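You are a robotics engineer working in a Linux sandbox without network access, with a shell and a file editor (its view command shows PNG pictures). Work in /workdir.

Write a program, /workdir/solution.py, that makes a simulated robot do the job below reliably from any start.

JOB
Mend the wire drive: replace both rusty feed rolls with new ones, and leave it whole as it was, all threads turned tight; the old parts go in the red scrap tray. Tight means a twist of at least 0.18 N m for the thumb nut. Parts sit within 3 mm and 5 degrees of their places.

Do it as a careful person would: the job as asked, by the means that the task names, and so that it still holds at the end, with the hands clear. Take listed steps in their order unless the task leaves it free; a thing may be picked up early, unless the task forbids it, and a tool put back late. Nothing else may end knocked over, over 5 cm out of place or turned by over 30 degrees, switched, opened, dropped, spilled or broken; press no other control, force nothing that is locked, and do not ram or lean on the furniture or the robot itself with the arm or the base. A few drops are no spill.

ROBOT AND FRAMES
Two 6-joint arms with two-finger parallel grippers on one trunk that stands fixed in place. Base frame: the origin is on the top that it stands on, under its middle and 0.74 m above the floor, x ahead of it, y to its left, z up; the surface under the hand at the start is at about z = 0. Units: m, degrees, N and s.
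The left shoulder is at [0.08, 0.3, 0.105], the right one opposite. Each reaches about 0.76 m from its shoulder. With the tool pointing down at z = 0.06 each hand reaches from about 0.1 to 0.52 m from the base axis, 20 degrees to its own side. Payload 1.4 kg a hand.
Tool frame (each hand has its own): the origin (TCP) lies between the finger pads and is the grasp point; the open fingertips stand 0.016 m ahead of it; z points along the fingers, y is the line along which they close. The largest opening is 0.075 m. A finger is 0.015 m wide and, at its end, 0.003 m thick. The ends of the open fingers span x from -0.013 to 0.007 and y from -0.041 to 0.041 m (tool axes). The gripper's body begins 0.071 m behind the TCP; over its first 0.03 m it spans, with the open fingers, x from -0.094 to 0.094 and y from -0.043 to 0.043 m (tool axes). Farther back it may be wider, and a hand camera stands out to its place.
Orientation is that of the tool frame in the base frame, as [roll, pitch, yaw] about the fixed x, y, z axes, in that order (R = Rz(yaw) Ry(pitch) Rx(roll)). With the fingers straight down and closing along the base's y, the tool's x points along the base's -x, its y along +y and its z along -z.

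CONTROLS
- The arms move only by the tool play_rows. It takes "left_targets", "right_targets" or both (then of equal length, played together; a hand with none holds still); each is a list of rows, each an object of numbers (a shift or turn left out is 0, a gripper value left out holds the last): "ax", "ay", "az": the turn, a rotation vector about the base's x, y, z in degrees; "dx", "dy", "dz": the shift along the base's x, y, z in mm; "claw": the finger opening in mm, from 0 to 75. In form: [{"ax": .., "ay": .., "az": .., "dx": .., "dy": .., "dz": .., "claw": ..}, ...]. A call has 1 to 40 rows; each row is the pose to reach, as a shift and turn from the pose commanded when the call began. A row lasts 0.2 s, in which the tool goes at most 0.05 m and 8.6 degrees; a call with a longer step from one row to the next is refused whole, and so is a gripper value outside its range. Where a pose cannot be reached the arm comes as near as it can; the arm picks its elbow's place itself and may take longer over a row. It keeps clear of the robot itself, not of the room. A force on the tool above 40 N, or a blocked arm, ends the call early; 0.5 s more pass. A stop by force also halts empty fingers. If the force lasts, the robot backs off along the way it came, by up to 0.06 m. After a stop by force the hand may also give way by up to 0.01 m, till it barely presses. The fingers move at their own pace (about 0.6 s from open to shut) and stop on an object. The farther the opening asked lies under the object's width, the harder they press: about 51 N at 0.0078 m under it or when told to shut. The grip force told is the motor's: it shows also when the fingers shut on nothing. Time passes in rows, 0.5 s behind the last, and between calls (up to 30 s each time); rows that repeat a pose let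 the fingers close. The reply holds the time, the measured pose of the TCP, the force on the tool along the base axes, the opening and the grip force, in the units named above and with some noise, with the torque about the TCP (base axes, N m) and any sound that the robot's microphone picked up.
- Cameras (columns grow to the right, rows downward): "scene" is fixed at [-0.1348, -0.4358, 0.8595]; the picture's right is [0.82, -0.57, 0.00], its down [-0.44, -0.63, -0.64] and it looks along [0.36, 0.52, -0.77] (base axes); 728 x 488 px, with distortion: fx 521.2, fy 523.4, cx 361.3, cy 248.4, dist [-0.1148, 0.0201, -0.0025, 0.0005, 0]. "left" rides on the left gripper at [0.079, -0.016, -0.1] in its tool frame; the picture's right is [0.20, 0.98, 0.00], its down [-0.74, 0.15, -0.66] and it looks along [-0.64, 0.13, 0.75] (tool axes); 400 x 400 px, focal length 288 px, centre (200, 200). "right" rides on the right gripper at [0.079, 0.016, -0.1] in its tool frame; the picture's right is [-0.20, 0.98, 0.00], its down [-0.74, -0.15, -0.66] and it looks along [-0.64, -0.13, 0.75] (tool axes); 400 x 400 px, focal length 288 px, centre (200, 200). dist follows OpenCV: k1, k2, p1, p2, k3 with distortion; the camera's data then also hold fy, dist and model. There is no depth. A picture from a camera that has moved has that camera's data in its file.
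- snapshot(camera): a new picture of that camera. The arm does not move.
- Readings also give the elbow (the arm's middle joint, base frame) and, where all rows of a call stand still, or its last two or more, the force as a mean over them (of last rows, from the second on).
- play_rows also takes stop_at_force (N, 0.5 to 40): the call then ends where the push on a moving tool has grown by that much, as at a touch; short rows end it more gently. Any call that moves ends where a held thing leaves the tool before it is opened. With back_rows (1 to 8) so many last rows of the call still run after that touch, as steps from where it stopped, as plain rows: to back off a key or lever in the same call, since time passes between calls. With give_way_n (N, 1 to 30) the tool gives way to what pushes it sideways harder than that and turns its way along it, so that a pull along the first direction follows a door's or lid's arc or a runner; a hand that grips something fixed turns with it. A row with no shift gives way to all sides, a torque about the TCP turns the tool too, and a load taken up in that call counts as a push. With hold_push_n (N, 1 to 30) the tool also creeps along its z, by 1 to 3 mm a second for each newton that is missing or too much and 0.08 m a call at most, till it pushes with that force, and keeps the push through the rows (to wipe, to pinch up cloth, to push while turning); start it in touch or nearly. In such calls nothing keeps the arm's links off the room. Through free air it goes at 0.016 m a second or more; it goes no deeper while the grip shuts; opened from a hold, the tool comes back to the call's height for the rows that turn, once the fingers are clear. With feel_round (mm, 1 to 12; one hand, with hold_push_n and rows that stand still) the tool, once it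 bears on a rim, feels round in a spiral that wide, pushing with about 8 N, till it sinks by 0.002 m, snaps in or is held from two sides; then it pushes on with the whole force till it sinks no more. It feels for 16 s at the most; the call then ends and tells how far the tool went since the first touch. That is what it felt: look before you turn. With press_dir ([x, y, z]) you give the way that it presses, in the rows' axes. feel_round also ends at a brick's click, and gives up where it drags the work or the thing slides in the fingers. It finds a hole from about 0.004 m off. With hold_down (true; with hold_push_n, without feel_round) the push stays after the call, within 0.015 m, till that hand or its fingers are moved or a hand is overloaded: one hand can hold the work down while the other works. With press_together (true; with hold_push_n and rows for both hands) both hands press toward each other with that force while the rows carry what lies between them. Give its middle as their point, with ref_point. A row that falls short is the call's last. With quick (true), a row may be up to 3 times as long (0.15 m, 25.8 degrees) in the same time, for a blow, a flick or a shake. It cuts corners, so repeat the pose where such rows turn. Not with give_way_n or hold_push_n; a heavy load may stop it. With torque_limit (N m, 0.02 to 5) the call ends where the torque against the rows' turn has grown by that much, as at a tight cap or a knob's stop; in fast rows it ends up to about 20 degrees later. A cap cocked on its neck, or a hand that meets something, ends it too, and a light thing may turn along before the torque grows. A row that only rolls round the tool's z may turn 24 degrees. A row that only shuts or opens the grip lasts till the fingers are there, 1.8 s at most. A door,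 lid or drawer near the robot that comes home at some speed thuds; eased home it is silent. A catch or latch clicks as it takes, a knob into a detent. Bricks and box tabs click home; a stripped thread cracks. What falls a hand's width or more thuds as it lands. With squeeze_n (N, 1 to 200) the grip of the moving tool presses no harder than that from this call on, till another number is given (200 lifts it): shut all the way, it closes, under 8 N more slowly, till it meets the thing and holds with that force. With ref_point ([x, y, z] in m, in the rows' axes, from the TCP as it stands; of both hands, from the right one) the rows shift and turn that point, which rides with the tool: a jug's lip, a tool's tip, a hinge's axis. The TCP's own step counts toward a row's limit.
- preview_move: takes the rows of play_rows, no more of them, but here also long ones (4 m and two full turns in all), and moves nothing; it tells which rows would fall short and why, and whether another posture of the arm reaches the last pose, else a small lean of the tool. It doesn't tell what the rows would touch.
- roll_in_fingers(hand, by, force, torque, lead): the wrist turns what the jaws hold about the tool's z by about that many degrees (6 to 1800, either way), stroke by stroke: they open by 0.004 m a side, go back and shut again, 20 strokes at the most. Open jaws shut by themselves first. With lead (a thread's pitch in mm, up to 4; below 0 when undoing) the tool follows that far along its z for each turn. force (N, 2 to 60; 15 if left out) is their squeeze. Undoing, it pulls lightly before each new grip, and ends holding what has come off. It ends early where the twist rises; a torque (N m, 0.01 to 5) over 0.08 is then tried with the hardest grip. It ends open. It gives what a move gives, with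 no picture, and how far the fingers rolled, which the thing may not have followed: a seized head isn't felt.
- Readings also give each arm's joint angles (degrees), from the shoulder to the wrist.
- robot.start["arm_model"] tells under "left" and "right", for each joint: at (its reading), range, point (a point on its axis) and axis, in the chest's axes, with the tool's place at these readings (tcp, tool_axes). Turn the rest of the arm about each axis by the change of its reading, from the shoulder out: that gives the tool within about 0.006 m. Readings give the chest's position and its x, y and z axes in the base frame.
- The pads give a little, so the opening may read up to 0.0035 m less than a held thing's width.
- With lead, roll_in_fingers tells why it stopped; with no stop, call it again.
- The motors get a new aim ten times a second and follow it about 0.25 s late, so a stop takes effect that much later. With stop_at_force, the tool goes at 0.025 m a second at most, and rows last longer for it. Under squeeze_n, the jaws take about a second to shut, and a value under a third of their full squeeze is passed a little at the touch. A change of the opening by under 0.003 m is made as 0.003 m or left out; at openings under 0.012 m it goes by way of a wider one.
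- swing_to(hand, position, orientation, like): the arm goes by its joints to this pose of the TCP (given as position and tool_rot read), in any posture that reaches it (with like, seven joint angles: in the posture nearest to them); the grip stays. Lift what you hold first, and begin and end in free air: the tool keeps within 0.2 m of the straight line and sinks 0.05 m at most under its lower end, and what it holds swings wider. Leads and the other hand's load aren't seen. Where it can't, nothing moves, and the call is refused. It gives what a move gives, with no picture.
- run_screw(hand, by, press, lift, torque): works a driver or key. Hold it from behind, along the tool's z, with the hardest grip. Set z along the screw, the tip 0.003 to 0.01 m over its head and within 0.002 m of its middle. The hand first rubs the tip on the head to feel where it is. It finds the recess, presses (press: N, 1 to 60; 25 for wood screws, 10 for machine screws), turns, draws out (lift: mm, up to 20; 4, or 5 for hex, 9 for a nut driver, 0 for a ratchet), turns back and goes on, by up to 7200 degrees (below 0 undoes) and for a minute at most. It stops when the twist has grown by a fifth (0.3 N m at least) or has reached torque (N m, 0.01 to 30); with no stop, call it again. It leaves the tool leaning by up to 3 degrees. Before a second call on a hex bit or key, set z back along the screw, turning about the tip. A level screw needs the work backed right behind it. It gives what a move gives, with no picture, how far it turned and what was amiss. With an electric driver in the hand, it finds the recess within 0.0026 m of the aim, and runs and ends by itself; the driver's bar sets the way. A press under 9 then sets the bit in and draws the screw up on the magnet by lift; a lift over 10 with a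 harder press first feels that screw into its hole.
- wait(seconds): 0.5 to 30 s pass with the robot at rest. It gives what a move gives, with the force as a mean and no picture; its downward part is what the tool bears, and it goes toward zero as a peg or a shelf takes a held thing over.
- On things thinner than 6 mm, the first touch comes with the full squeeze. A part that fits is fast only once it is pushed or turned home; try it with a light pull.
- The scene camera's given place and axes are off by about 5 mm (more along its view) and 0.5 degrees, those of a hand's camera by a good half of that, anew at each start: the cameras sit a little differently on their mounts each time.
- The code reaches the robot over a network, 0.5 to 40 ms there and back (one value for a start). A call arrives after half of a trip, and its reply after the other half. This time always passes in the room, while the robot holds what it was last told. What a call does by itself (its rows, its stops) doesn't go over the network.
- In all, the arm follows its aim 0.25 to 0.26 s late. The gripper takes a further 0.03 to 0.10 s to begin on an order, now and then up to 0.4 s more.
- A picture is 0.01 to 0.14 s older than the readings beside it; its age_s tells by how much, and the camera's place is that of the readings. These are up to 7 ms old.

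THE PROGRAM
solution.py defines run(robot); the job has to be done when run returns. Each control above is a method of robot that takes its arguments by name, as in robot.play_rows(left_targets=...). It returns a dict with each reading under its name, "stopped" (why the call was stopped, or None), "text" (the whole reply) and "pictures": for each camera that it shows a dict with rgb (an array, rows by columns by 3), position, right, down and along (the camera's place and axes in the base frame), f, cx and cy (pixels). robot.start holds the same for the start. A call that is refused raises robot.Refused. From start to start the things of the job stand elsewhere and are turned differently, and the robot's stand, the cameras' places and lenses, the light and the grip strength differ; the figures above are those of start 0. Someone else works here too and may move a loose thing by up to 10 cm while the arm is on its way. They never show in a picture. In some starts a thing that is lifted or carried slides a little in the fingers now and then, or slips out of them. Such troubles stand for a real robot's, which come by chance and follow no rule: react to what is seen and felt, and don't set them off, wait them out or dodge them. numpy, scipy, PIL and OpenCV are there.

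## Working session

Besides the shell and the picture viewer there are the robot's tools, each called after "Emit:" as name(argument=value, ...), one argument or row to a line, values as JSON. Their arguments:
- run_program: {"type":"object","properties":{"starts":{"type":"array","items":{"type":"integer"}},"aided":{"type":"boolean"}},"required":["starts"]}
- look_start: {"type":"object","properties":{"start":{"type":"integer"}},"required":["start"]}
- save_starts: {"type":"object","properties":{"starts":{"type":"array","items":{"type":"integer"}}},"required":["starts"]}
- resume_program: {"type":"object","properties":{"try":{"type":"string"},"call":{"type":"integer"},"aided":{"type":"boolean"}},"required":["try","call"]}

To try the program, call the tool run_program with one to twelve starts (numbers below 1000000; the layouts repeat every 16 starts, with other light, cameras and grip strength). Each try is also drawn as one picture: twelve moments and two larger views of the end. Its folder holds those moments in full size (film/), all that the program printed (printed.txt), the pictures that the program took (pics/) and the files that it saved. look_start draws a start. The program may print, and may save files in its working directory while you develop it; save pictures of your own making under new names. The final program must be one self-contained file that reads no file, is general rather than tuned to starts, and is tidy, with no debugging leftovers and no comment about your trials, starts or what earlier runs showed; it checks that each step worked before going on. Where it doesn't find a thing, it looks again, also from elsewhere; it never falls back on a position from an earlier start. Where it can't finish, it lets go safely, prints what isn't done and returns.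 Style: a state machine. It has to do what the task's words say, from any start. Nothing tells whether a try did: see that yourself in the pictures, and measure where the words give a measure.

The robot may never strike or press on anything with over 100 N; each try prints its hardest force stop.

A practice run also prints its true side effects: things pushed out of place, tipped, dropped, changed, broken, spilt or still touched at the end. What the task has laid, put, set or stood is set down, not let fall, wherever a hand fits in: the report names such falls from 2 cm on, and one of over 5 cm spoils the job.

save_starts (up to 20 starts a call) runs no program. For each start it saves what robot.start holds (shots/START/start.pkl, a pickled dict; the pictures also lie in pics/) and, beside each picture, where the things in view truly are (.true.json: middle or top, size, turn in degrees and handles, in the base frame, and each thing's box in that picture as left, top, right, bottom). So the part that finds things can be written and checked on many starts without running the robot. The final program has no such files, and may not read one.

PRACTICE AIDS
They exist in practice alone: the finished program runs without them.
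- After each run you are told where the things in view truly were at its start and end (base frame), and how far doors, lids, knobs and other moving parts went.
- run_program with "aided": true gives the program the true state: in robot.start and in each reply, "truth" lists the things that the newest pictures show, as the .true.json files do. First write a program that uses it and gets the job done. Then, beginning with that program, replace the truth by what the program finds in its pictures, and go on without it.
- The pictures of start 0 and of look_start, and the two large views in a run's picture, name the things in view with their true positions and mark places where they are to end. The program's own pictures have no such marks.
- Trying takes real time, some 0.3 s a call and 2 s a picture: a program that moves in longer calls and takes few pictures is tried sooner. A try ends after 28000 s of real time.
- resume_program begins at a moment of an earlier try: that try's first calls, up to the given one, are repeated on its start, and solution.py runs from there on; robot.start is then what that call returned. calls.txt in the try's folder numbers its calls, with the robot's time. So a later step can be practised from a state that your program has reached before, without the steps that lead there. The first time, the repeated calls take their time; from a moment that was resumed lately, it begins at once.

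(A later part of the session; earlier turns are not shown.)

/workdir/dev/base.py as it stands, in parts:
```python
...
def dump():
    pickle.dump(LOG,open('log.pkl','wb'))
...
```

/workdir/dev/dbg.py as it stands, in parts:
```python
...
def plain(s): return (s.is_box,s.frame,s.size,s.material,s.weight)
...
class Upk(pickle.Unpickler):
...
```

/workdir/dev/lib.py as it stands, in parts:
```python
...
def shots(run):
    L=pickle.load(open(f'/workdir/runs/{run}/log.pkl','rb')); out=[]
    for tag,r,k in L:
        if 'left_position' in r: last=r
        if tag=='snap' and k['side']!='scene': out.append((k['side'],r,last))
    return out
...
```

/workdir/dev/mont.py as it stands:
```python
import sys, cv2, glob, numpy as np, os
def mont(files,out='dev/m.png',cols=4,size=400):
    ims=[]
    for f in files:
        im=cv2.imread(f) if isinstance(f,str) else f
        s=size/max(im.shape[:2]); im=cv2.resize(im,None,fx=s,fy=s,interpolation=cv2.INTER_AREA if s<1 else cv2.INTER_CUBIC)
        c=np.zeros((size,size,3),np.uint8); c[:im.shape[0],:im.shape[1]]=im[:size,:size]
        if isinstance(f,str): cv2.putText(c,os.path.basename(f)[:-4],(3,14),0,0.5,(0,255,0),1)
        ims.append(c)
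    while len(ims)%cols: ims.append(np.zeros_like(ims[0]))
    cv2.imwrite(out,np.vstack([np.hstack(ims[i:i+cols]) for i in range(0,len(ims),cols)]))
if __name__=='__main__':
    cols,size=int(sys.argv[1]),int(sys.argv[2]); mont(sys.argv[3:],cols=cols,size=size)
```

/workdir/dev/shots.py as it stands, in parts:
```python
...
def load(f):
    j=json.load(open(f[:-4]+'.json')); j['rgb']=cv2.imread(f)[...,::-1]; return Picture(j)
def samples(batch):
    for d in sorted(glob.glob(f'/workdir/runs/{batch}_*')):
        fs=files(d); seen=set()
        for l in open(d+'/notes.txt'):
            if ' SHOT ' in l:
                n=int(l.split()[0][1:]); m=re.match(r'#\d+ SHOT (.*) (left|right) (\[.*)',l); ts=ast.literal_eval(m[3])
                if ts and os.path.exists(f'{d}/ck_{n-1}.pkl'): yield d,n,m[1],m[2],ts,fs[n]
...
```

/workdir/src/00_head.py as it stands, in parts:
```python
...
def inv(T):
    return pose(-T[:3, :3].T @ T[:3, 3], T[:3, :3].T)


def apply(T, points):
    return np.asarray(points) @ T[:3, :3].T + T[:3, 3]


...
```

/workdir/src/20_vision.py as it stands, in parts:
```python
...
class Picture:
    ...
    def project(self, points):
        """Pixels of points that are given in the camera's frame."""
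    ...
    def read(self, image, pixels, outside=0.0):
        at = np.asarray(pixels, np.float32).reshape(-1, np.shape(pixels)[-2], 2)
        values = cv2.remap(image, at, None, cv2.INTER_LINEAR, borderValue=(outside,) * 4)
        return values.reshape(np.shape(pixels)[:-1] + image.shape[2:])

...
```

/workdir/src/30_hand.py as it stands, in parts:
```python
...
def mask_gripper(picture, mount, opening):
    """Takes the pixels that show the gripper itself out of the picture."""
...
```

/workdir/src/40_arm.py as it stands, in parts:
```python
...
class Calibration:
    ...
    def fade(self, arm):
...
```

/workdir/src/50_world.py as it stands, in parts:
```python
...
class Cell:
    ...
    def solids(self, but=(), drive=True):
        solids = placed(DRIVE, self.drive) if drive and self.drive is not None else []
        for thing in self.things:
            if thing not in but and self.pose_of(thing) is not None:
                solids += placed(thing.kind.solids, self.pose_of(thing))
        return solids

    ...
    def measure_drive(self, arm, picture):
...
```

```bash
cd /workdir && cat src/60_job.py dev/dbg.py
```

```text
# ---------------------------------------------------------------------------
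# The job
# ---------------------------------------------------------------------------

class State(enum.Enum):
    PREPARE = enum.auto()
    FIND_DRIVE = enum.auto()
    FIND_PARTS = enum.auto()
    GUARD_OFF = enum.auto()
    NUT_OFF = enum.auto()
    SCRAP_ROLL = enum.auto()
    ROLL_ON = enum.auto()
    NUT_ON = enum.auto()
    TIGHTEN = enum.auto()
    GUARD_ON = enum.auto()
    PRESS_GUARD = enum.auto()
    INSPECT = enum.auto()
    RECOVER = enum.auto()
    PUT_ASIDE = enum.auto()
    GIVE_UP = enum.auto()
    DONE = enum.auto()


class Job:
    """The state machine.  Each state is the method of its name, and gives the next state."""

    TRIES = 8

    def __init__(self, robot):
        self.robot = robot
        self.cell = Cell(robot)
        self.hands = Fitter(self.cell)
        self.guard, self.tray = self.cell.all(GUARD, TRAY)
        self.troubles = dict.fromkeys(State, 0)
        self.state = State.PREPARE

    def run(self):
        while self.state is not State.DONE:
            checkpoint(self)  # DBG
            try:
                self.state = getattr(self, self.state.name.lower())()
            except (Trouble, self.robot.Refused) as trouble:
                print("%s: %s" % (self.state.name, trouble))
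                note("TROUBLE", self.state.name, trouble)  # DBG
                self.troubles[self.state] += 1
                self.state = State.RECOVER if self.troubles[self.state] < self.TRIES else State.GIVE_UP

    def seated(self, kind):
        return {thing.seat: thing for thing in self.cell.all(kind) if thing.seat is not None}

    def loose(self, kind):
        return [thing for thing in self.cell.all(kind) if thing.seat is None]

    def slack(self, kind):
        return [thing for thing in self.seated(kind).values() if not thing.fast]

    def is_scrapped(self, roll):
        if roll.T is None or self.tray.T is None:
            return False
        return (np.abs(apply(inv(self.tray.T), roll.T[:3, 3])) < [0.045, 0.065, 0.03]).all()

    def next_step(self):
        cell = self.cell
        if cell.drive is None:
            return State.FIND_DRIVE
        if cell.missing(GUARD, NUT, OLD_ROLL, NEW_ROLL, TRAY):
            return State.FIND_PARTS
        if any(arm.held for arm in cell.arms):
            return State.PUT_ASIDE
        if self.seated(OLD_ROLL) and self.seated(GUARD):
            return State.GUARD_OFF
        if set(self.seated(NUT)) & set(self.seated(OLD_ROLL)):
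            return State.NUT_OFF
        if not all(self.is_scrapped(roll) for roll in cell.all(OLD_ROLL)):
            return State.SCRAP_ROLL
        if self.loose(NEW_ROLL) or self.slack(NEW_ROLL):
            return State.ROLL_ON
        if self.slack(NUT):
            return State.TIGHTEN
        if self.loose(NUT):
            return State.NUT_ON
        if self.loose(GUARD):
            return State.GUARD_ON
        return State.INSPECT if self.guard.fast else State.PRESS_GUARD

    def prepare(self):
        for arm in self.cell.arms:
            mount, agreement = measure_mount(Picture(self.robot.start["pictures"][arm.side]), arm.side, arm.width)
            if agreement > 0.5:
                arm.mount = mount
        return State.FIND_DRIVE

    def find_drive(self):
        cell, hands = self.cell, self.hands
        for arm in cell.arms:
            hands.travel(arm, hands.rest_pose(arm))
        hands.search(GUARD, GUARD_SEAT * MM + GUARD.top, [0.25, 0], lambda: cell.drive is not None)
        for arm in sorted(cell.arms, key=lambda arm: arm is not hands.working):
            middle = apply(cell.drive, [0.02, 0, 0.1])
            for off in (0, 50, -50):
                hands.view(middle, [arm], [self.guard], heading(middle - arm.foot) + off)
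        return self.next_step()

    def find_parts(self):
        cell = self.cell
        thing = cell.missing(GUARD, NUT, OLD_ROLL, NEW_ROLL, TRAY)[-1]
        near = cell.drive if thing.last_seen is None else thing.last_seen
        count = len(cell.missing(thing.kind))
        self.hands.search(thing.kind, thing.kind.top, near[:3, 3], lambda: len(cell.missing(thing.kind)) < count)
        return self.next_step()

    def guard_off(self):
        use = self.hands.seating(GUARD, 0)
        self.hands.park(self.hands.take(self.guard, use), use)
        return self.next_step()

    def nut_off(self):
        seat = min(set(self.seated(NUT)) & set(self.seated(OLD_ROLL)))
        arm = self.hands.unscrew(self.seated(NUT)[seat])
        self.hands.park(arm, self.hands.seating(NUT, seat))
        return self.next_step()

    def scrap_roll(self):
        cell, hands, tray = self.cell, self.hands, self.tray
        roll = min((roll for roll in cell.all(OLD_ROLL) if not self.is_scrapped(roll)), key=lambda roll: roll.seat is not None)
        others = [other.T[:3, 3] for other in cell.all(OLD_ROLL) if self.is_scrapped(other)]
        spot = max((pose([0, y, 0.004]) for y in (-0.03, 0.03)),
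                   key=lambda T: sum(gap((tray.T @ T)[:3, 3], other) for other in others))
        place = cell.resting(tray) @ spot
        arm = hands.take(roll, lambda arm, lean: hands.placing(arm, OLD_ROLL, grasp(OLD_ROLL, 0, lean), place)[0])
        Z = hands.placing(arm, OLD_ROLL, arm.grip, place)[1]

        def where():
            if tray.T is None or gap((tray.T @ spot)[:3, 3], place[:3, 3]) > 0.02:
                raise Trouble("the scrap tray is not where it was")
            return tray.T @ spot @ Z

        hands.set_down(arm, where)
        return self.next_step()

    def roll_on(self):
        hands = self.hands
        roll = (self.slack(NEW_ROLL) + self.loose(NEW_ROLL))[0]
        free = {0, 1} - set(self.seated(NEW_ROLL))
        seat = roll.seat if roll.seat is not None else min(free)
        hands.put_on(hands.take(roll, hands.seating(NEW_ROLL, seat)), seat)
        return self.next_step()

    def nut_on(self):
        hands = self.hands
        seat = min({0, 1} - set(self.seated(NUT)))
        foot = hands.stroke(seat)[0].foot
        nut = min(self.loose(NUT), key=lambda nut: gap(nut.T[:3, 3], foot))
        hands.screw_on(hands.take(nut, hands.seating(NUT, seat)), seat)
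        return self.next_step()

    def tighten(self):
        self.hands.tighten(self.slack(NUT)[0])
        return self.next_step()

    def guard_on(self):
        self.hands.put_on(self.hands.take(self.guard, self.hands.seating(GUARD, 0)), 0)
        return self.next_step()

    def press_guard(self):
        self.guard.fast = any(self.hands.press_home(self.guard, off) for off in (0.0, 0.016, -0.016))
        if not self.guard.fast:
            self.guard_on()
            raise Trouble("the guard did not click home and was put on anew")
        return self.next_step()

    def inspect(self):
        self.hands.view(self.tray.T[:3, 3], but=[self.tray] + self.cell.all(OLD_ROLL))
        if self.next_step() is not State.INSPECT:
            raise Trouble("the scrap is not as it was left")
        self.hands.rest()
        print("done: both rolls are replaced, both nuts tight, the guard clicked home, the old rolls in the tray")
        return State.DONE

    def recover(self):
        if self.hands.working:
            self.hands.back_off(self.hands.working)
        return self.next_step()

    def put_aside(self):
        arm = next(arm for arm in self.cell.arms if arm.held)
        self.hands.park(arm, lambda hand, lean: 0.0 if hand is arm else np.inf)
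        return self.next_step()

    def give_up(self):
        for step in (self.recover, self.put_aside, self.hands.rest):
            try:
                step()
            except (Trouble, StopIteration, self.robot.Refused):
                pass
        print("not done")
        return State.DONE


def run(robot):
    Job(robot).run()
import pickle, os, time, glob, traceback
np.set_printoptions(precision=1,suppress=True,linewidth=200)
ROWS={}; KEPT=[]; SPY=[None]
def mmdeg(v): return np.array(v)*np.r_[[1e3]*3,[57.296]*3]
def note(*a):
    s='#%d '%SPY[0].n+' '.join(str(x) for x in a)
    with open('notes.txt','a') as f: f.write(s+'\n')
def keep(arm,picture,tag,solids,fit):
    KEPT.append(dict(n=SPY[0].n,side=arm.side,tag=tag,T=fit.T,info=fit.info,joints=arm.joints,ag=fit.agreement,count=fit.count,camera=arm.camera,mount=arm.mount,width=arm.width,held=arm.held and arm.held.kind.name,args=[[plain(s) for s in FITS[0][0]],FITS[0][1],FITS[0][2],[plain(s) for s in FITS[0][3]],FITS[0][4]]))
FITS=[]
def plain(s): return (s.is_box,s.frame,s.size,s.material,s.weight)
NAMES={'guard':'roll guard','rusty roll':'rusty feed roll','new roll':'new feed roll','thumb nut':'thumb nut','scrap tray':'red scrap tray','peg board':'peg board'}
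def against_truth(cell,kind,T):
    c=apply(T,[0,0,kind.hull[:,2].max()/2]); s='at %s tilt %.0f'%(c*1e3,angle_between(T[:3,2],UP))
    ts=[t for t in SPY[0].truth if t['name']==NAMES[kind.name] and 'centre' in t]
    if ts:
        t=min(ts,key=lambda t:gap(t['centre'],c)); s+=' err %s t%d'%((c-t['centre'])*1e3,t['tilt'])
    return s
def nut_truth(arm):
    if SPY[0].truth:
        arm.picture(); note('nut truth',[(t['centre'][2],t['yaw']) for t in SPY[0].truth if t['name']=='thumb nut' and gap(t['centre'],arm.pose[:3,3])<0.03],'yaw %.0f'%arm.yaw_of(arm.pose))
class Spy:
    def __init__(s,robot):
        s.r=robot; s.start=robot.start; s.Refused=robot.Refused; s.last=robot.start; s.n=0; s.truth=robot.start.get('truth',[]); SPY[0]=s
    def __getstate__(s): return {'n':s.n}
    def _c(s,name,**k):
        r=getattr(s.r,name)(**k); s.n+=1
        if name!='snapshot':
            s.last=r
            for side in ('left','right'):
                if side+'_targets' in k:
                    rows=k[side+'_targets']
                    with open('moves.txt','a') as f: f.write('#%d %s %d rows to %s | p %s j %s w %.1f F %s M %s\n'%(s.n,side[0],len(rows),np.array(list(rows[-1].values())),np.array(r[side+'_position'])*1e3,np.delete(r[side+'_joint angles'],2),r[side+'_width']*1e3,r[side+'_contact_force'],r[side+'_torque']))
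                    ROWS[s.n]=rows
            ex=[l for l in r['text'].split('\n') if l and not l.startswith(('left_','right_','chest','t:','truth')) and 'joints allow' not in l]
            ex=[e for e in ex if not e.startswith('stops so far')]
            if ex: note('TXT',[e[:200] for e in ex])
        if 'truth' in r: s.truth=r['truth']
        return r
    def play_rows(s,**k): return s._c('play_rows',**k)
    def snapshot(s,**k): return s._c('snapshot',**k)
    def wait(s,**k): return s._c('wait',**k)
KINDS={k.name:k for k in (GUARD,OLD_ROLL,NEW_ROLL,NUT,TRAY,BOARD)}
class Pk(pickle.Pickler):
    def persistent_id(s,o):
        if isinstance(o,Kind): return ('kind',o.name)
        if isinstance(o,Spy): return ('spy',)
        if isinstance(o,State): return ('state',o.name)
        if isinstance(o,type) and globals().get(o.__name__) is o: return ('class',o.__name__)
class Upk(pickle.Unpickler):
    def persistent_load(s,p): return {'kind':lambda:KINDS[p[1]],'spy':lambda:SPY[0],'state':lambda:State[p[1]],'class':lambda:globals()[p[1]]}[p[0]]()
def checkpoint(job):
    note('STATE',job.state.name,'t=%.0f'%SPY[0].last['t'],'cpu=%.0f'%time.process_time())
    for a in job.cell.arms: a.reply={k:v for k,v in a.reply.items() if k!='pictures'}
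    with open('ck_%d.pkl'%SPY[0].n,'wb') as f: Pk(f).dump((SPY[0].last['t'],SPY[0].n,job))
def restore(robot):
    best=None
    for f in glob.glob('/workdir/runs/*/ck_*.pkl'):
        try: t,n,job=Upk(open(f,'rb')).load()
        except Exception as e: continue
        a=job.hands.working or job.cell.arms[0]
        d=np.abs(np.array(a.reply[a.side+'_position'])-robot.start[a.side+'_position']).max()+abs(t-robot.start['t'])*1e-4
        if best is None or d<best[0]: best=(d,f,n,job)
    print('restored',best[:3]); robot.n=best[2]
    return best[3]
def run(robot):
    robot=Spy(robot)
    try:
        job=restore(robot) if robot.start['t']>0.5 else Job(robot)
        (globals().get('experiment') or Job.run)(job)
    except Exception: print(traceback.format_exc()[-1500:])
    finally: pickle.dump(KEPT,open('kept.pkl','wb')); pickle.dump(ROWS,open('rows.pkl','wb'))
```

```bash
cd /workdir && cat dev/shots.py dev/x5.py dev/off.py dev/pic.py; ls runs | tail -30; python3 dev/shots.py 026 "rusty roll" 200 45
```

```text
"""shots.py NNN kindname -> montage of crops round the dropped things"""
import sys
A=sys.argv[1:]; sys.argv=sys.argv[:1]
exec(open('/workdir/dev/off.py').read())
import json,ast
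def files(d):
    ns=[int(l.split()[0]) for l in open(d+'/calls.txt') if 'snapshot' in l]
    fs=[f for f in sorted(glob.glob(d+'/pics/*.png'),key=lambda f:int(os.path.basename(f).split('_')[0])) if not os.path.basename(f).startswith('000')]
    return dict(zip(ns[-len(fs):],fs))
def load(f):
    j=json.load(open(f[:-4]+'.json')); j['rgb']=cv2.imread(f)[...,::-1]; return Picture(j)
def samples(batch):
    for d in sorted(glob.glob(f'/workdir/runs/{batch}_*')):
        fs=files(d); seen=set()
        for l in open(d+'/notes.txt'):
            if ' SHOT ' in l:
                n=int(l.split()[0][1:]); m=re.match(r'#\d+ SHOT (.*) (left|right) (\[.*)',l); ts=ast.literal_eval(m[3])
                if ts and os.path.exists(f'{d}/ck_{n-1}.pkl'): yield d,n,m[1],m[2],ts,fs[n]
if __name__=='__main__' and A:
    ims=[]; S=int(A[2]); half=float(A[3])
    for d,n,name,side,ts,f in samples(A[0]):
        if name!=A[1]: continue
        job=Upk(open(f'{d}/ck_{n-1}.pkl','rb')).load()[2]; arm=job.cell.arms[side=='right']; pic=load(f)
        px=[(pic.project(apply(inv(arm.camera),t[0])),apply(inv(arm.camera),t[0])[2],t) for t in ts]
        p,z,t=min(px,key=lambda q:np.linalg.norm(q[0]-[200,120]))
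        if np.linalg.norm(p-[200,120])>60 or (len(A)>4 and not eval(A[4])): continue
        r=half*1e-3*288/z; M=np.array([[S/2/r,0,S/2-p[0]*S/2/r],[0,S/2/r,S/2-p[1]*S/2/r]])
        im=cv2.warpAffine(cv2.imread(f),M,(S,S),flags=cv2.INTER_CUBIC); im=(255*(im/255.)**0.6).astype(np.uint8)
        cv2.putText(im,'%s:%d t%d'%(d.split('start')[1],n,t[1]),(2,12),0,0.42,(0,160,0),1); ims.append(im)
    cols=1400//S
    while len(ims)%cols: ims.append(np.zeros_like(ims[0]))
    cv2.imwrite('/workdir/dev/m.png',np.vstack([np.hstack(ims[i:i+cols]) for i in range(0,len(ims),cols)])); print(len(ims))
def experiment(job):
    cell,hands=job.cell,job.hands
    rng=np.random.default_rng(int(abs(job.robot.start['left_position'][0])*1e5+abs(job.robot.start['right_position'][2])*1e7))
    while job.state in (State.PREPARE,State.FIND_DRIVE,State.FIND_PARTS):
        checkpoint(job); job.state=getattr(job,job.state.name.lower())()
    def truths(kind):
        return [t for t in SPY[0].truth if t['name']==NAMES[kind.name] and 'centre' in t]
    def drop(arm,far):
        thing=arm.held; kind=thing.kind
        d=unit(flat(arm.foot-arm.pose[:3,3]))@turn_z(rng.uniform(-70,70))
        arm.rise(rng.uniform(0.0,0.02)+0.03*far)
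        try:
            if far: arm.shift(d*rng.uniform(0.03,0.16),0.03)
        except Trouble as e: note(e)
        T=cell.pose_of(thing); arm.held=None; thing.last_seen=T
        try: arm.stay(2,claw=min(OPEN,arm.width+0.02))
        except Trouble as e: note(e)
        arm.rise(0.03); arm.stay(3,claw=OPEN)
        known=[cell.pose_of(t)[:3,3] for t in cell.all(kind) if cell.pose_of(t) is not None]
        def mine(): return [t for t in truths(kind) if all(np.linalg.norm(np.array(t['centre'])-k-[0,0,kind.top/2])>0.02 for k in known)]
        checkpoint(job); arm.picture(); ts=mine()
        if not ts:
            hands.rest(); checkpoint(job); job.robot.snapshot(camera='scene'); ts=mine()
        note('DROP',kind.name,T[:3,3]/MM,[(t['centre'],t['tilt'],t['yaw']) for t in ts])
        if not ts: return None
        t=ts[0]; p=np.array(t['centre'])
        look=cell.look; cell.look=None
        def quiet(arm):
            del cell.look; checkpoint(job); cell.look=quiet
            pic=arm.picture(); note('SHOT',kind.name,arm.side,[(t['centre'],t['tilt'],t['yaw']) for t in mine()]); return pic
        cell.look=quiet
        for off in (0,70,-70):
            try: hands.view(p,None,[],heading(p-[0.08,0.3*np.sign(p[1]),0])+off)
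            except Trouble as e: note(e)
        del cell.look
        return t
    stay=job.guard
    mode=rng.integers(3)
    use=hands.seating(GUARD,0); arm=hands.take(job.guard,use)
    if mode==0:
        t=drop(arm,rng.integers(2))
        if t is None or t['centre'][2]>0.07 or gap(t['centre'],cell.drive[:3,3])<0.16: return
        job.guard.T=pose(flat(t['centre']),turn_z(t['yaw']+90))
    else: hands.park(arm,use)
    for seat in (0,1):
        t=drop(hands.unscrew(job.seated(NUT)[seat]),rng.random()<0.6)
    for roll in cell.all(OLD_ROLL)+cell.all(NEW_ROLL)[:1]:
        try: drop(hands.take(roll,lambda a,l:0.0),rng.random()<0.4)
        except Trouble as e:
            note('TROUBLE',e); hands.back_off(hands.working)
import pickle,sys,glob,time,os
for f in sorted(glob.glob('/workdir/src/[0-9]*.py'))+['/workdir/dev/dbg.py']: exec(compile(open(f).read(),f,'exec'))
class Fake:
    n=0; truth=[]
SPY[0]=Fake()
def note(*a): print(*a)
def ck(path): return Upk(open('/workdir/runs/'+path,'rb')).load()[2]
"""pic.py RUN cols size n[:tag] ...  -> dev/m.png ; pictures by call number, with the model's outline if a tag is given"""
exec(open('/workdir/dev/lib.py').read())
import json
def files(run):
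    d=glob.glob(f'/workdir/runs/{run}*')[0] if not os.path.isdir(f'/workdir/runs/{run}') else f'/workdir/runs/{run}'
    ns=[int(l.split()[0]) for l in open(d+'/calls.txt') if 'snapshot' in l]
    fs=[f for f in sorted(glob.glob(d+'/pics/*.png'),key=lambda f:int(os.path.basename(f).split('_')[0])) if not os.path.basename(f).startswith('000')]
    return d,dict(zip(ns[-len(fs):],fs))
def load(f):
    j=json.load(open(f[:-4]+'.json')); j['rgb']=cv2.imread(f)[...,::-1]
    for k in ('f','cx','cy'):
        if k not in j: print(j.keys())
    return Picture(j)
KIND={k.name:k for k in (GUARD,OLD_ROLL,NEW_ROLL,NUT,TRAY,BOARD)}
if __name__=='__main__':
    d,fs=files(sys.argv[1]); cols,size=int(sys.argv[2]),int(sys.argv[3]); kept=pickle.load(open(d+'/kept.pkl','rb')); ims=[]
    for a in sys.argv[4:]:
        n,_,tag=a.partition(':'); n=int(n); tag,_,zoom=tag.partition(':'); pic=load(fs[n]); s=2 if not zoom else 4
        im=(255*(bgr(pic,s)/255.)**0.7).astype(np.uint8)
        for k in [k for k in kept if k['n']==n and tag and k['tag'].replace(' ','_').startswith(tag)]:
            mask_gripper(pic,k['mount'],k['width'])
            solids=DRIVE if k['tag']=='drive' else KIND[k['held'] if k['tag']=='grip' else k['tag']].solids
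            im=overlay(pic,solids,k['T'],s=s)
        if zoom: im=im[400:1200,400:1200].copy()
        f=size/max(im.shape[:2]); im=cv2.resize(im,None,fx=f,fy=f,interpolation=cv2.INTER_AREA); t=np.zeros((size,size,3),np.uint8); t[:im.shape[0],:im.shape[1]]=im[:size,:size]
        cv2.putText(t,a,(4,16),0,0.55,(0,255,0),2); ims.append(t)
    while len(ims)%cols: ims.append(np.zeros_like(ims[0]))
    cv2.imwrite('/workdir/dev/m.png',np.vstack([np.hstack(ims[i:i+cols]) for i in range(0,len(ims),cols)]))
024_start40
024_start41
024_start42
024_start44
024_start45
024_start46
025_start32
025_start33
025_start34
025_start35
025_start37
025_start39
025_start42
025_start43
025_start46
025_start47
025_start48
025_start49
026_start0
026_start1
026_start10
026_start11
026_start12
026_start14
026_start2
026_start3
026_start4
026_start7
026_start8
026_start9
42
```

View /workdir/dev/m.png

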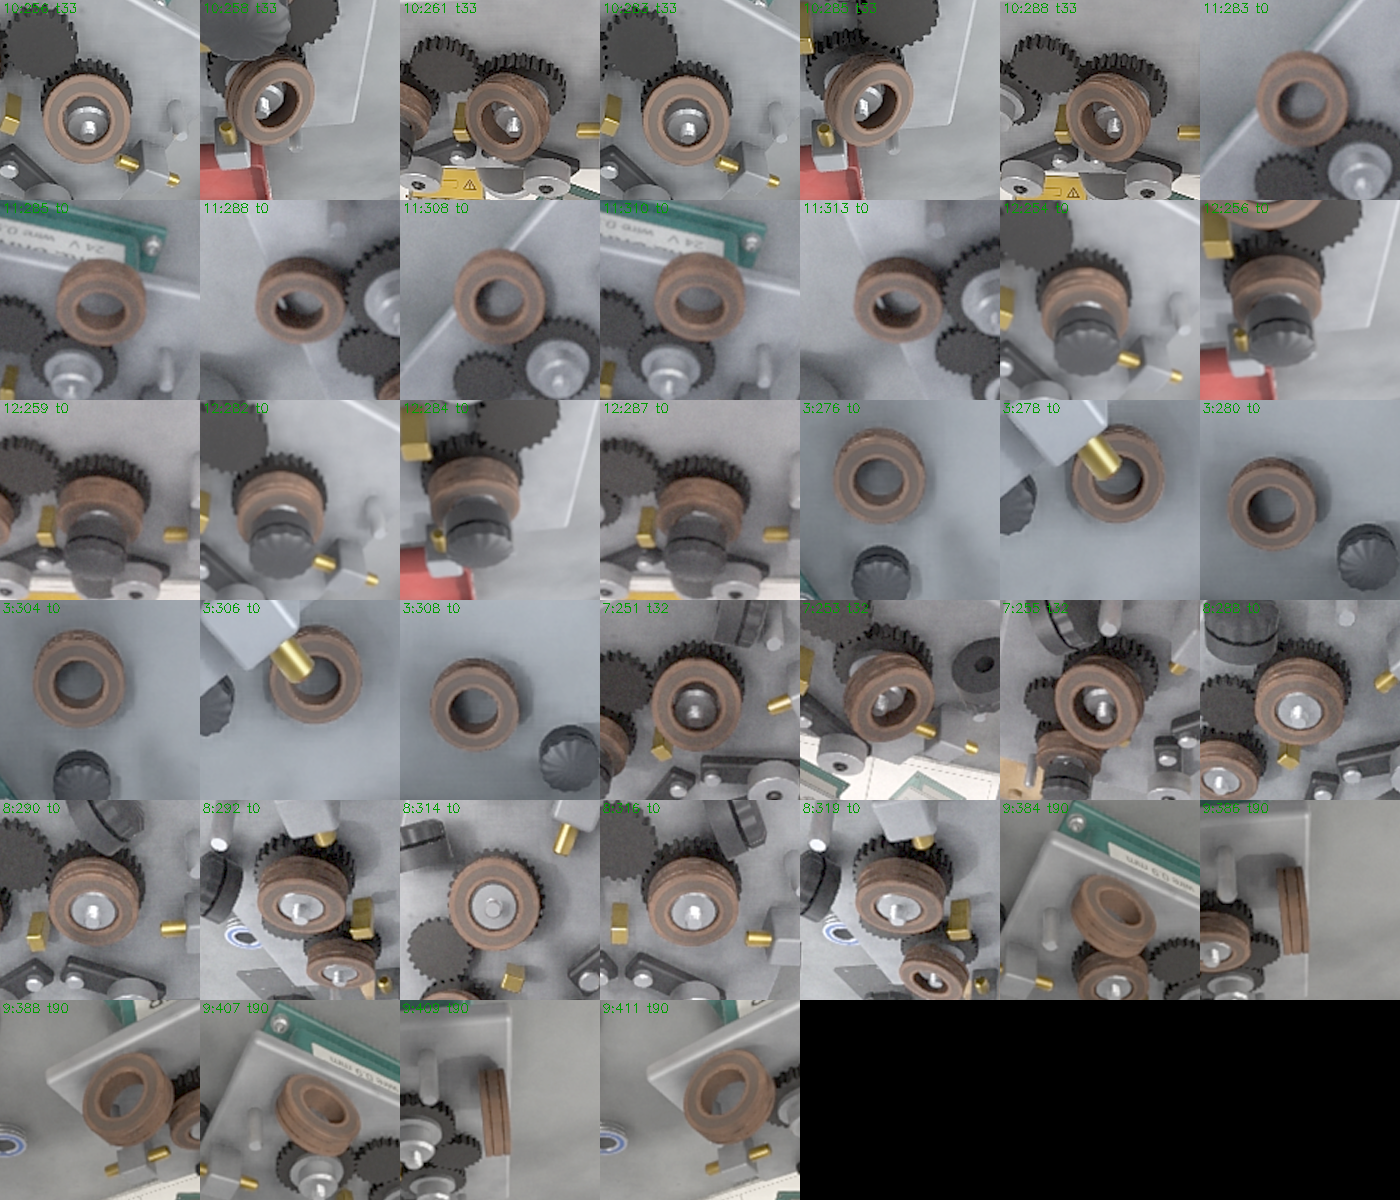

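```bash
cd /workdir && grep -h DROP runs/026_*/notes.txt | cut -c1-170; python3 dev/shots.py 026 guard 280 130
```

```text
#42 DROP guard [237.2   6.7 136.5] [([0.232, 0.003, 0.129], 6, -93.0)]
#44 DROP guard [ 340.2 -249.5  154.4] [([0.439, -0.387, 0.025], 58, 157.0)]
#133 DROP thumb nut [316.8 -66.1 142.6] [([0.304, -0.067, 0.116], 0, -95.0)]
#230 DROP thumb nut [ 317.6 -131.2  153.1] [([0.304, -0.067, 0.116], 0, -95.0), ([0.304, -0.133, 0.116], 0, -97.0)]
#254 DROP rusty roll [316.2 -68.3 130.2] [([0.299, -0.07, 0.103], 33, -87.0)]
#281 DROP rusty roll [ 308.1 -229.1  157.9] [([0.299, -0.07, 0.103], 33, -87.0), ([0.295, -0.229, 0.006], 0, -87.0)]
#165 DROP thumb nut [203.2 134.8 149.9] [([0.116, 0.225, 0.014], 90, -60.0)]
#256 DROP thumb nut [170.3 102.9 187.7] [([0.116, 0.225, 0.014], 90, -60.0), ([-0.126, 0.137, 0.014], 90, 19.0)]
#281 DROP rusty roll [203.6 133.2 133.3] [([0.161, 0.139, 0.084], 0, -148.0)]
#306 DROP rusty roll [151.4 215.7 151.5] [([0.161, 0.139, 0.084], 0, -148.0), ([0.133, 0.232, 0.006], 0, -91.0)]
#331 DROP new roll [ 116.3 -104.7   37.1] [([0.113, -0.107, 0.006], 0, 6.0)]
#44 DROP guard [155.9 -32.1 155.9] [([0.116, -0.013, 0.025], 58, -90.0)]
#137 DROP thumb nut [314.1 -68.7 149.3] [([0.304, -0.067, 0.116], 0, -97.0)]
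#224 DROP thumb nut [ 249.7 -189.3  181.9] [([0.304, -0.067, 0.116], 0, -97.0), ([-0.388, 0.476, -0.726], 90, -28.0)]
#252 DROP rusty roll [313.2 -69.  131.5] [([0.304, -0.067, 0.096], 0, -90.0)]
#280 DROP rusty roll [217.  -70.3 153.9] [([0.304, -0.067, 0.096], 0, -90.0), ([0.207, -0.071, 0.006], 0, -88.0)]
#62 DROP guard [146.9  28.2 160. ] [([0.162, 0.016, 0.029], 44, -108.0)]
#152 DROP thumb nut [336.4 122.2 186.3] [([0.39, 0.112, 0.009], 0, -83.0)]
#246 DROP thumb nut [ 344.8 -160.   174. ] [([0.39, 0.112, 0.009], 0, -83.0), ([0.36, -0.145, 0.009], 180, 5.0)]
#274 DROP rusty roll [338.8 146.6 168.2] [([0.343, 0.136, 0.006], 0, -90.0)]
#301 DROP rusty roll [267.4 -43.  164.5] [([0.343, 0.136, 0.006], 0, -90.0), ([0.232, -0.018, 0.006], 180, 55.0)]
#137 DROP thumb nut [255.4  80.2 142. ] [([0.254, 0.083, 0.116], 0, -101.0)]
#133 DROP thumb nut [276.4 147.5 177.6] [([0.273, 0.17, 0.092], 90, 139.0)]
#226 DROP thumb nut [307.6  62.4 151.8] [([0.273, 0.17, 0.092], 90, 139.0), ([0.304, 0.067, 0.116], 0, -99.0)]
#249 DROP rusty roll [305.8 128.3 132.8] [([0.3, 0.136, 0.103], 32, -93.0)]
#280 DROP new roll [236.3 -26.8  22.7] [([0.233, -0.021, 0.006], 0, 70.0)]
#166 DROP thumb nut [165.6  26.8 175.7] [([0.163, 0.045, 0.092], 90, -147.0)]
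#262 DROP thumb nut [ 235.5 -163.3  179.4] [([0.163, 0.045, 0.092], 90, -147.0), ([0.271, -0.152, 0.016], 137, -55.0)]
#286 DROP rusty roll [203.9  29.2 129.7] [([0.204, 0.033, 0.096], 0, -89.0)]
#312 DROP rusty roll [204.4 -33.9 139.7] [([0.204, 0.033, 0.096], 0, -89.0), ([0.202, -0.032, 0.103], 17, -91.0)]
#337 DROP new roll [  83.6 -122.9   24.7] [([0.087, -0.118, 0.006], 0, 172.0)]
#250 DROP thumb nut [309.6  -5.4 137.8] [([0.345, 0.017, 0.087], 180, 44.0)]
#353 DROP thumb nut [ 340.3 -158.5  182.8] [([0.345, 0.017, 0.087], 180, 44.0), ([0.371, -0.144, 0.009], 0, -86.0)]
#382 DROP rusty roll [285.  -97.3 159.1] [([0.261, -0.108, 0.098], 90, -90.0)]
#405 DROP rusty roll [ 287.  -228.3  154.2] [([0.261, -0.108, 0.098], 90, -90.0), ([0.281, -0.239, 0.006], 0, -90.0)]
#427 DROP new roll [ 365.6 -261.6   24.9] [([0.36, -0.271, 0.006], 0, 118.0)]
15
```

View /workdir/dev/m.png

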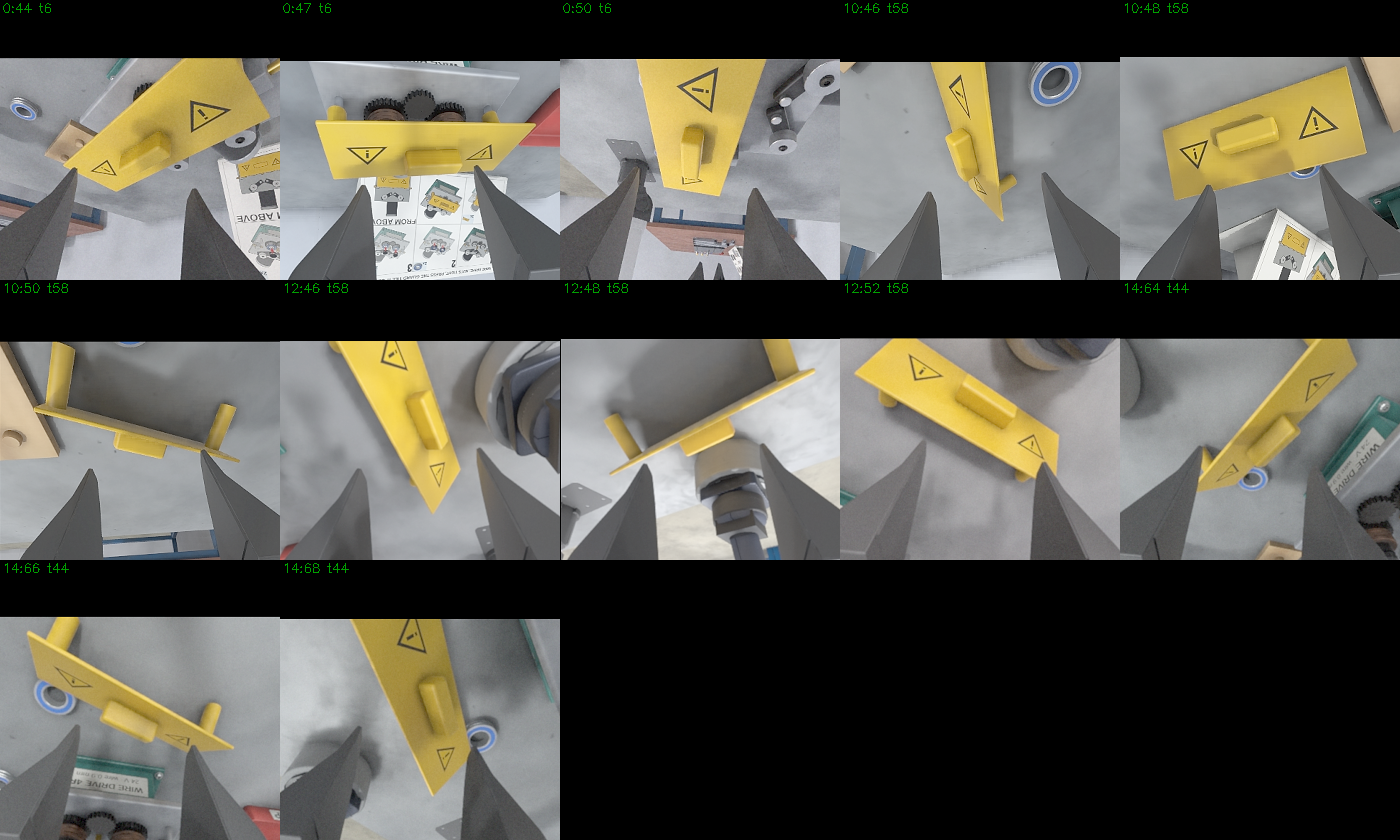

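```bash
cd /workdir && cp -r src src_v1 && cat dev/lib.py | head -30; cat > dev/r1.py <<'EOF'
import sys
B=sys.argv[1:]; sys.argv=sys.argv[:1]
__name__='x'
exec(open('/workdir/dev/shots.py').read())
def note(*a): pass
def keep(*a): pass
def groups(batch):
    out=[]
    for d,n,name,side,ts,f in samples(batch):
        if out and out[-1][0]==d and out[-1][1]==name and n-out[-1][2][-1][0]<6: out[-1][2].append((n,side,ts,f))
        else: out.append((d,name,[(n,side,ts,f)]))
    return out
if 1:
    G=[]
    for d,name,vs in groups('026'):
        views=[]
        for n,side,ts,f in vs:
            job=Upk(open(f'{d}/ck_{n-1}.pkl','rb')).load()[2]; cell=job.cell; arm=cell.arms[side=='right']; pic=load(f); mask_gripper(pic,arm.mount,arm.width)
            cell.calibration.fade(arm); cell.measure_drive(arm,pic)
            px=[(pic.project(apply(inv(arm.camera),t[0])),t) for t in ts]
            p,t=min(px,key=lambda q:np.linalg.norm(q[0]-[200,113]))
            views.append(dict(n=n,f=f,camera=arm.camera,mount=arm.mount,width=arm.width,known=[plain(s) for s in cell.solids()+cell.furniture],truth=t,p=p,sees=arm.sees_drive,drive=cell.drive))
        print(d[-12:],name,[v['n'] for v in views],views[0]['truth'],[v['p'].astype(int) for v in views],[int(v['sees']) for v in views])
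        G.append((d,name,views))
    pickle.dump(G,open('/workdir/dev/falls.pkl','wb'))
EOF
python3 dev/r1.py
```

```text
import pickle,sys,glob,time,os
for f in sorted(glob.glob('/workdir/src/[0-4]*.py')): exec(compile(open(f).read(),f,'exec'))
np.set_printoptions(precision=2,suppress=True,linewidth=200)
exec(open('/workdir/dev/mont.py').read().split("if __name__")[0])
def reading(r,side): return pose(r[side+'_position'],Rotation.from_euler('xyz',r[side+'_tool_rot'],degrees=True).as_matrix())
def shots(run):
    L=pickle.load(open(f'/workdir/runs/{run}/log.pkl','rb')); out=[]
    for tag,r,k in L:
        if 'left_position' in r: last=r
        if tag=='snap' and k['side']!='scene': out.append((k['side'],r,last))
    return out
def mmdeg(v): return np.array(v)*np.r_[[1e3]*3,[57.296]*3]
def bgr(pic,s=2): return cv2.resize(pic.rgb[...,::-1].astype(np.uint8),None,fx=s,fy=s,interpolation=cv2.INTER_CUBIC)
def overlay(pic,solids,T,hiding=(),s=2,e=None):
    im=bgr(pic,s); im=(255*(im/255.)**0.7).astype(np.uint8)
    if e is None: e=find_edges(pic,placed(solids,T),hiding,4)
    if e is None: return im
    sure=e.match(pic,e.points,1.0)[1]
    for u,q,a in zip(e.pixels,sure,e.alike):
        cv2.circle(im,tuple(np.round(((u+0.5)*s-0.5)*4).astype(int)),4,((0,255,0) if q>0.5 else (0,0,255)) if not a else ((255,255,0) if q>0.5 else (255,0,255)),-1,cv2.LINE_AA,2)
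    return im
s/026_start0 guard [44, 47, 50] ([0.232, 0.003, 0.129], 6, -93.0) [array([200, 112]), array([200, 110]), array([198, 112])] [0, 0, 0]
/026_start10 guard [46, 48, 50] ([0.439, -0.387, 0.025], 58, 157.0) [array([198, 107]), array([199, 116]), array([197, 109])] [0, 0, 0]
/026_start10 thumb nut [135, 137, 140] ([0.304, -0.067, 0.116], 0, -95.0) [array([192, 112]), array([199, 113]), array([200, 115])] [1, 1, 1]
/026_start10 thumb nut [232, 234, 237] ([0.304, -0.067, 0.116], 0, -95.0) [array([202, 114]), array([199, 111]), array([202, 121])] [1, 1, 1]
/026_start10 rusty roll [256, 258, 261] ([0.299, -0.07, 0.103], 33, -87.0) [array([198, 114]), array([198, 110]), array([205, 120])] [1, 0, 1]
/026_start10 rusty roll [283, 285, 288] ([0.299, -0.07, 0.103], 33, -87.0) [array([198, 114]), array([202, 111]), array([199, 110])] [1, 1, 1]
/026_start11 thumb nut [168, 170, 172] ([0.116, 0.225, 0.014], 90, -60.0) [array([197, 116]), array([199, 113]), array([199, 114])] [0, 0, 1]
/026_start11 thumb nut [259, 261, 263] ([0.116, 0.225, 0.014], 90, -60.0) [array([197, 116]), array([200, 114]), array([197, 113])] [0, 0, 1]
/026_start11 rusty roll [283, 285, 288] ([0.161, 0.139, 0.084], 0, -148.0) [array([202, 108]), array([200, 118]), array([199, 113])] [1, 1, 1]
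/026_start11 rusty roll [308, 310, 313] ([0.161, 0.139, 0.084], 0, -148.0) [array([198, 108]), array([201, 111]), array([199, 113])] [1, 1, 1]
/026_start11 new roll [333, 335, 338] ([0.113, -0.107, 0.006], 0, 6.0) [array([198, 109]), array([201, 116]), array([198, 114])] [0, 0, 0]
/026_start12 guard [46, 48, 52] ([0.116, -0.013, 0.025], 58, -90.0) [array([203, 109]), array([196, 115]), array([196, 111])] [0, 0, 0]
/026_start12 thumb nut [139, 141, 144] ([0.304, -0.067, 0.116], 0, -97.0) [array([195, 108]), array([201, 113]), array([202, 107])] [1, 1, 1]
/026_start12 thumb nut [226, 228, 231] ([0.304, -0.067, 0.116], 0, -97.0) [array([199, 114]), array([200, 112]), array([196, 112])] [1, 1, 0]
/026_start12 rusty roll [254, 256, 259] ([0.304, -0.067, 0.096], 0, -90.0) [array([197, 112]), array([199, 111]), array([199, 113])] [1, 0, 0]
/026_start12 rusty roll [282, 284, 287] ([0.304, -0.067, 0.096], 0, -90.0) [array([193, 112]), array([200, 117]), array([202, 113])] [1, 0, 0]
/026_start14 guard [64, 66, 68] ([0.162, 0.016, 0.029], 44, -108.0) [array([197, 113]), array([201, 114]), array([198, 113])] [0, 0, 0]
s/026_start3 thumb nut [154, 156, 158] ([0.39, 0.112, 0.009], 0, -83.0) [array([196, 128]), array([201, 111]), array([201, 115])] [0, 1, 1]
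s/026_start3 thumb nut [250, 252, 254] ([0.39, 0.112, 0.009], 0, -83.0) [array([199, 116]), array([201, 112]), array([200, 114])] [0, 1, 1]
s/026_start3 rusty roll [276, 278, 280] ([0.343, 0.136, 0.006], 0, -90.0) [array([206, 130]), array([197, 114]), array([194, 112])] [0, 0, 1]
s/026_start3 rusty roll [304, 306, 308] ([0.343, 0.136, 0.006], 0, -90.0) [array([198, 114]), array([197, 110]), array([195, 110])] [0, 0, 1]
s/026_start4 thumb nut [139, 141, 143] ([0.254, 0.083, 0.116], 0, -101.0) [array([197, 112]), array([197, 116]), array([201, 115])] [1, 1, 1]
s/026_start7 thumb nut [135, 137, 139] ([0.273, 0.17, 0.092], 90, 139.0) [array([199, 109]), array([199, 115]), array([199, 113])] [1, 1, 1]
s/026_start7 thumb nut [228, 230, 232] ([0.273, 0.17, 0.092], 90, 139.0) [array([200, 109]), array([197, 111]), array([196, 107])] [1, 1, 1]
s/026_start7 rusty roll [251, 253, 255] ([0.3, 0.136, 0.103], 32, -93.0) [array([203, 114]), array([197, 113]), array([199, 109])] [1, 0, 1]
s/026_start7 new roll [283, 287, 289] ([0.233, -0.021, 0.006], 0, 70.0) [array([200, 112]), array([200, 110]), array([197, 113])] [0, 0, 0]
s/026_start8 thumb nut [168, 170, 172] ([0.163, 0.045, 0.092], 90, -147.0) [array([198, 112]), array([194, 116]), array([198, 110])] [1, 1, 1]
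s/026_start8 thumb nut [266, 268, 270] ([0.163, 0.045, 0.092], 90, -147.0) [array([198, 115]), array([200, 120]), array([196, 112])] [1, 1, 1]
s/026_start8 rusty roll [288, 290, 292] ([0.204, 0.033, 0.096], 0, -89.0) [array([204, 116]), array([197, 110]), array([196, 110])] [1, 1, 1]
s/026_start8 rusty roll [314, 316, 319] ([0.204, 0.033, 0.096], 0, -89.0) [array([194, 116]), array([197, 113]), array([190, 111])] [1, 1, 1]
s/026_start8 new roll [340, 342, 345] ([0.087, -0.118, 0.006], 0, 172.0) [array([193, 110]), array([199, 110]), array([201, 114])] [0, 0, 0]
s/026_start9 thumb nut [253, 256, 259] ([0.345, 0.017, 0.087], 180, 44.0) [array([197, 111]), array([198, 114]), array([188, 116])] [1, 1, 1]
s/026_start9 thumb nut [357, 360, 363] ([0.345, 0.017, 0.087], 180, 44.0) [array([197, 110]), array([199, 116]), array([186, 116])] [1, 1, 1]
s/026_start9 rusty roll [384, 386, 388] ([0.261, -0.108, 0.098], 90, -90.0) [array([198, 113]), array([200, 111]), array([201, 115])] [1, 1, 1]
s/026_start9 rusty roll [407, 409, 411] ([0.261, -0.108, 0.098], 90, -90.0) [array([202, 111]), array([202, 114]), array([203, 116])] [1, 1, 1]
s/026_start9 new roll [429, 431, 433] ([0.36, -0.271, 0.006], 0, 118.0) [array([200, 110]), array([199, 113]), array([199, 111])] [0, 0, 0]
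```

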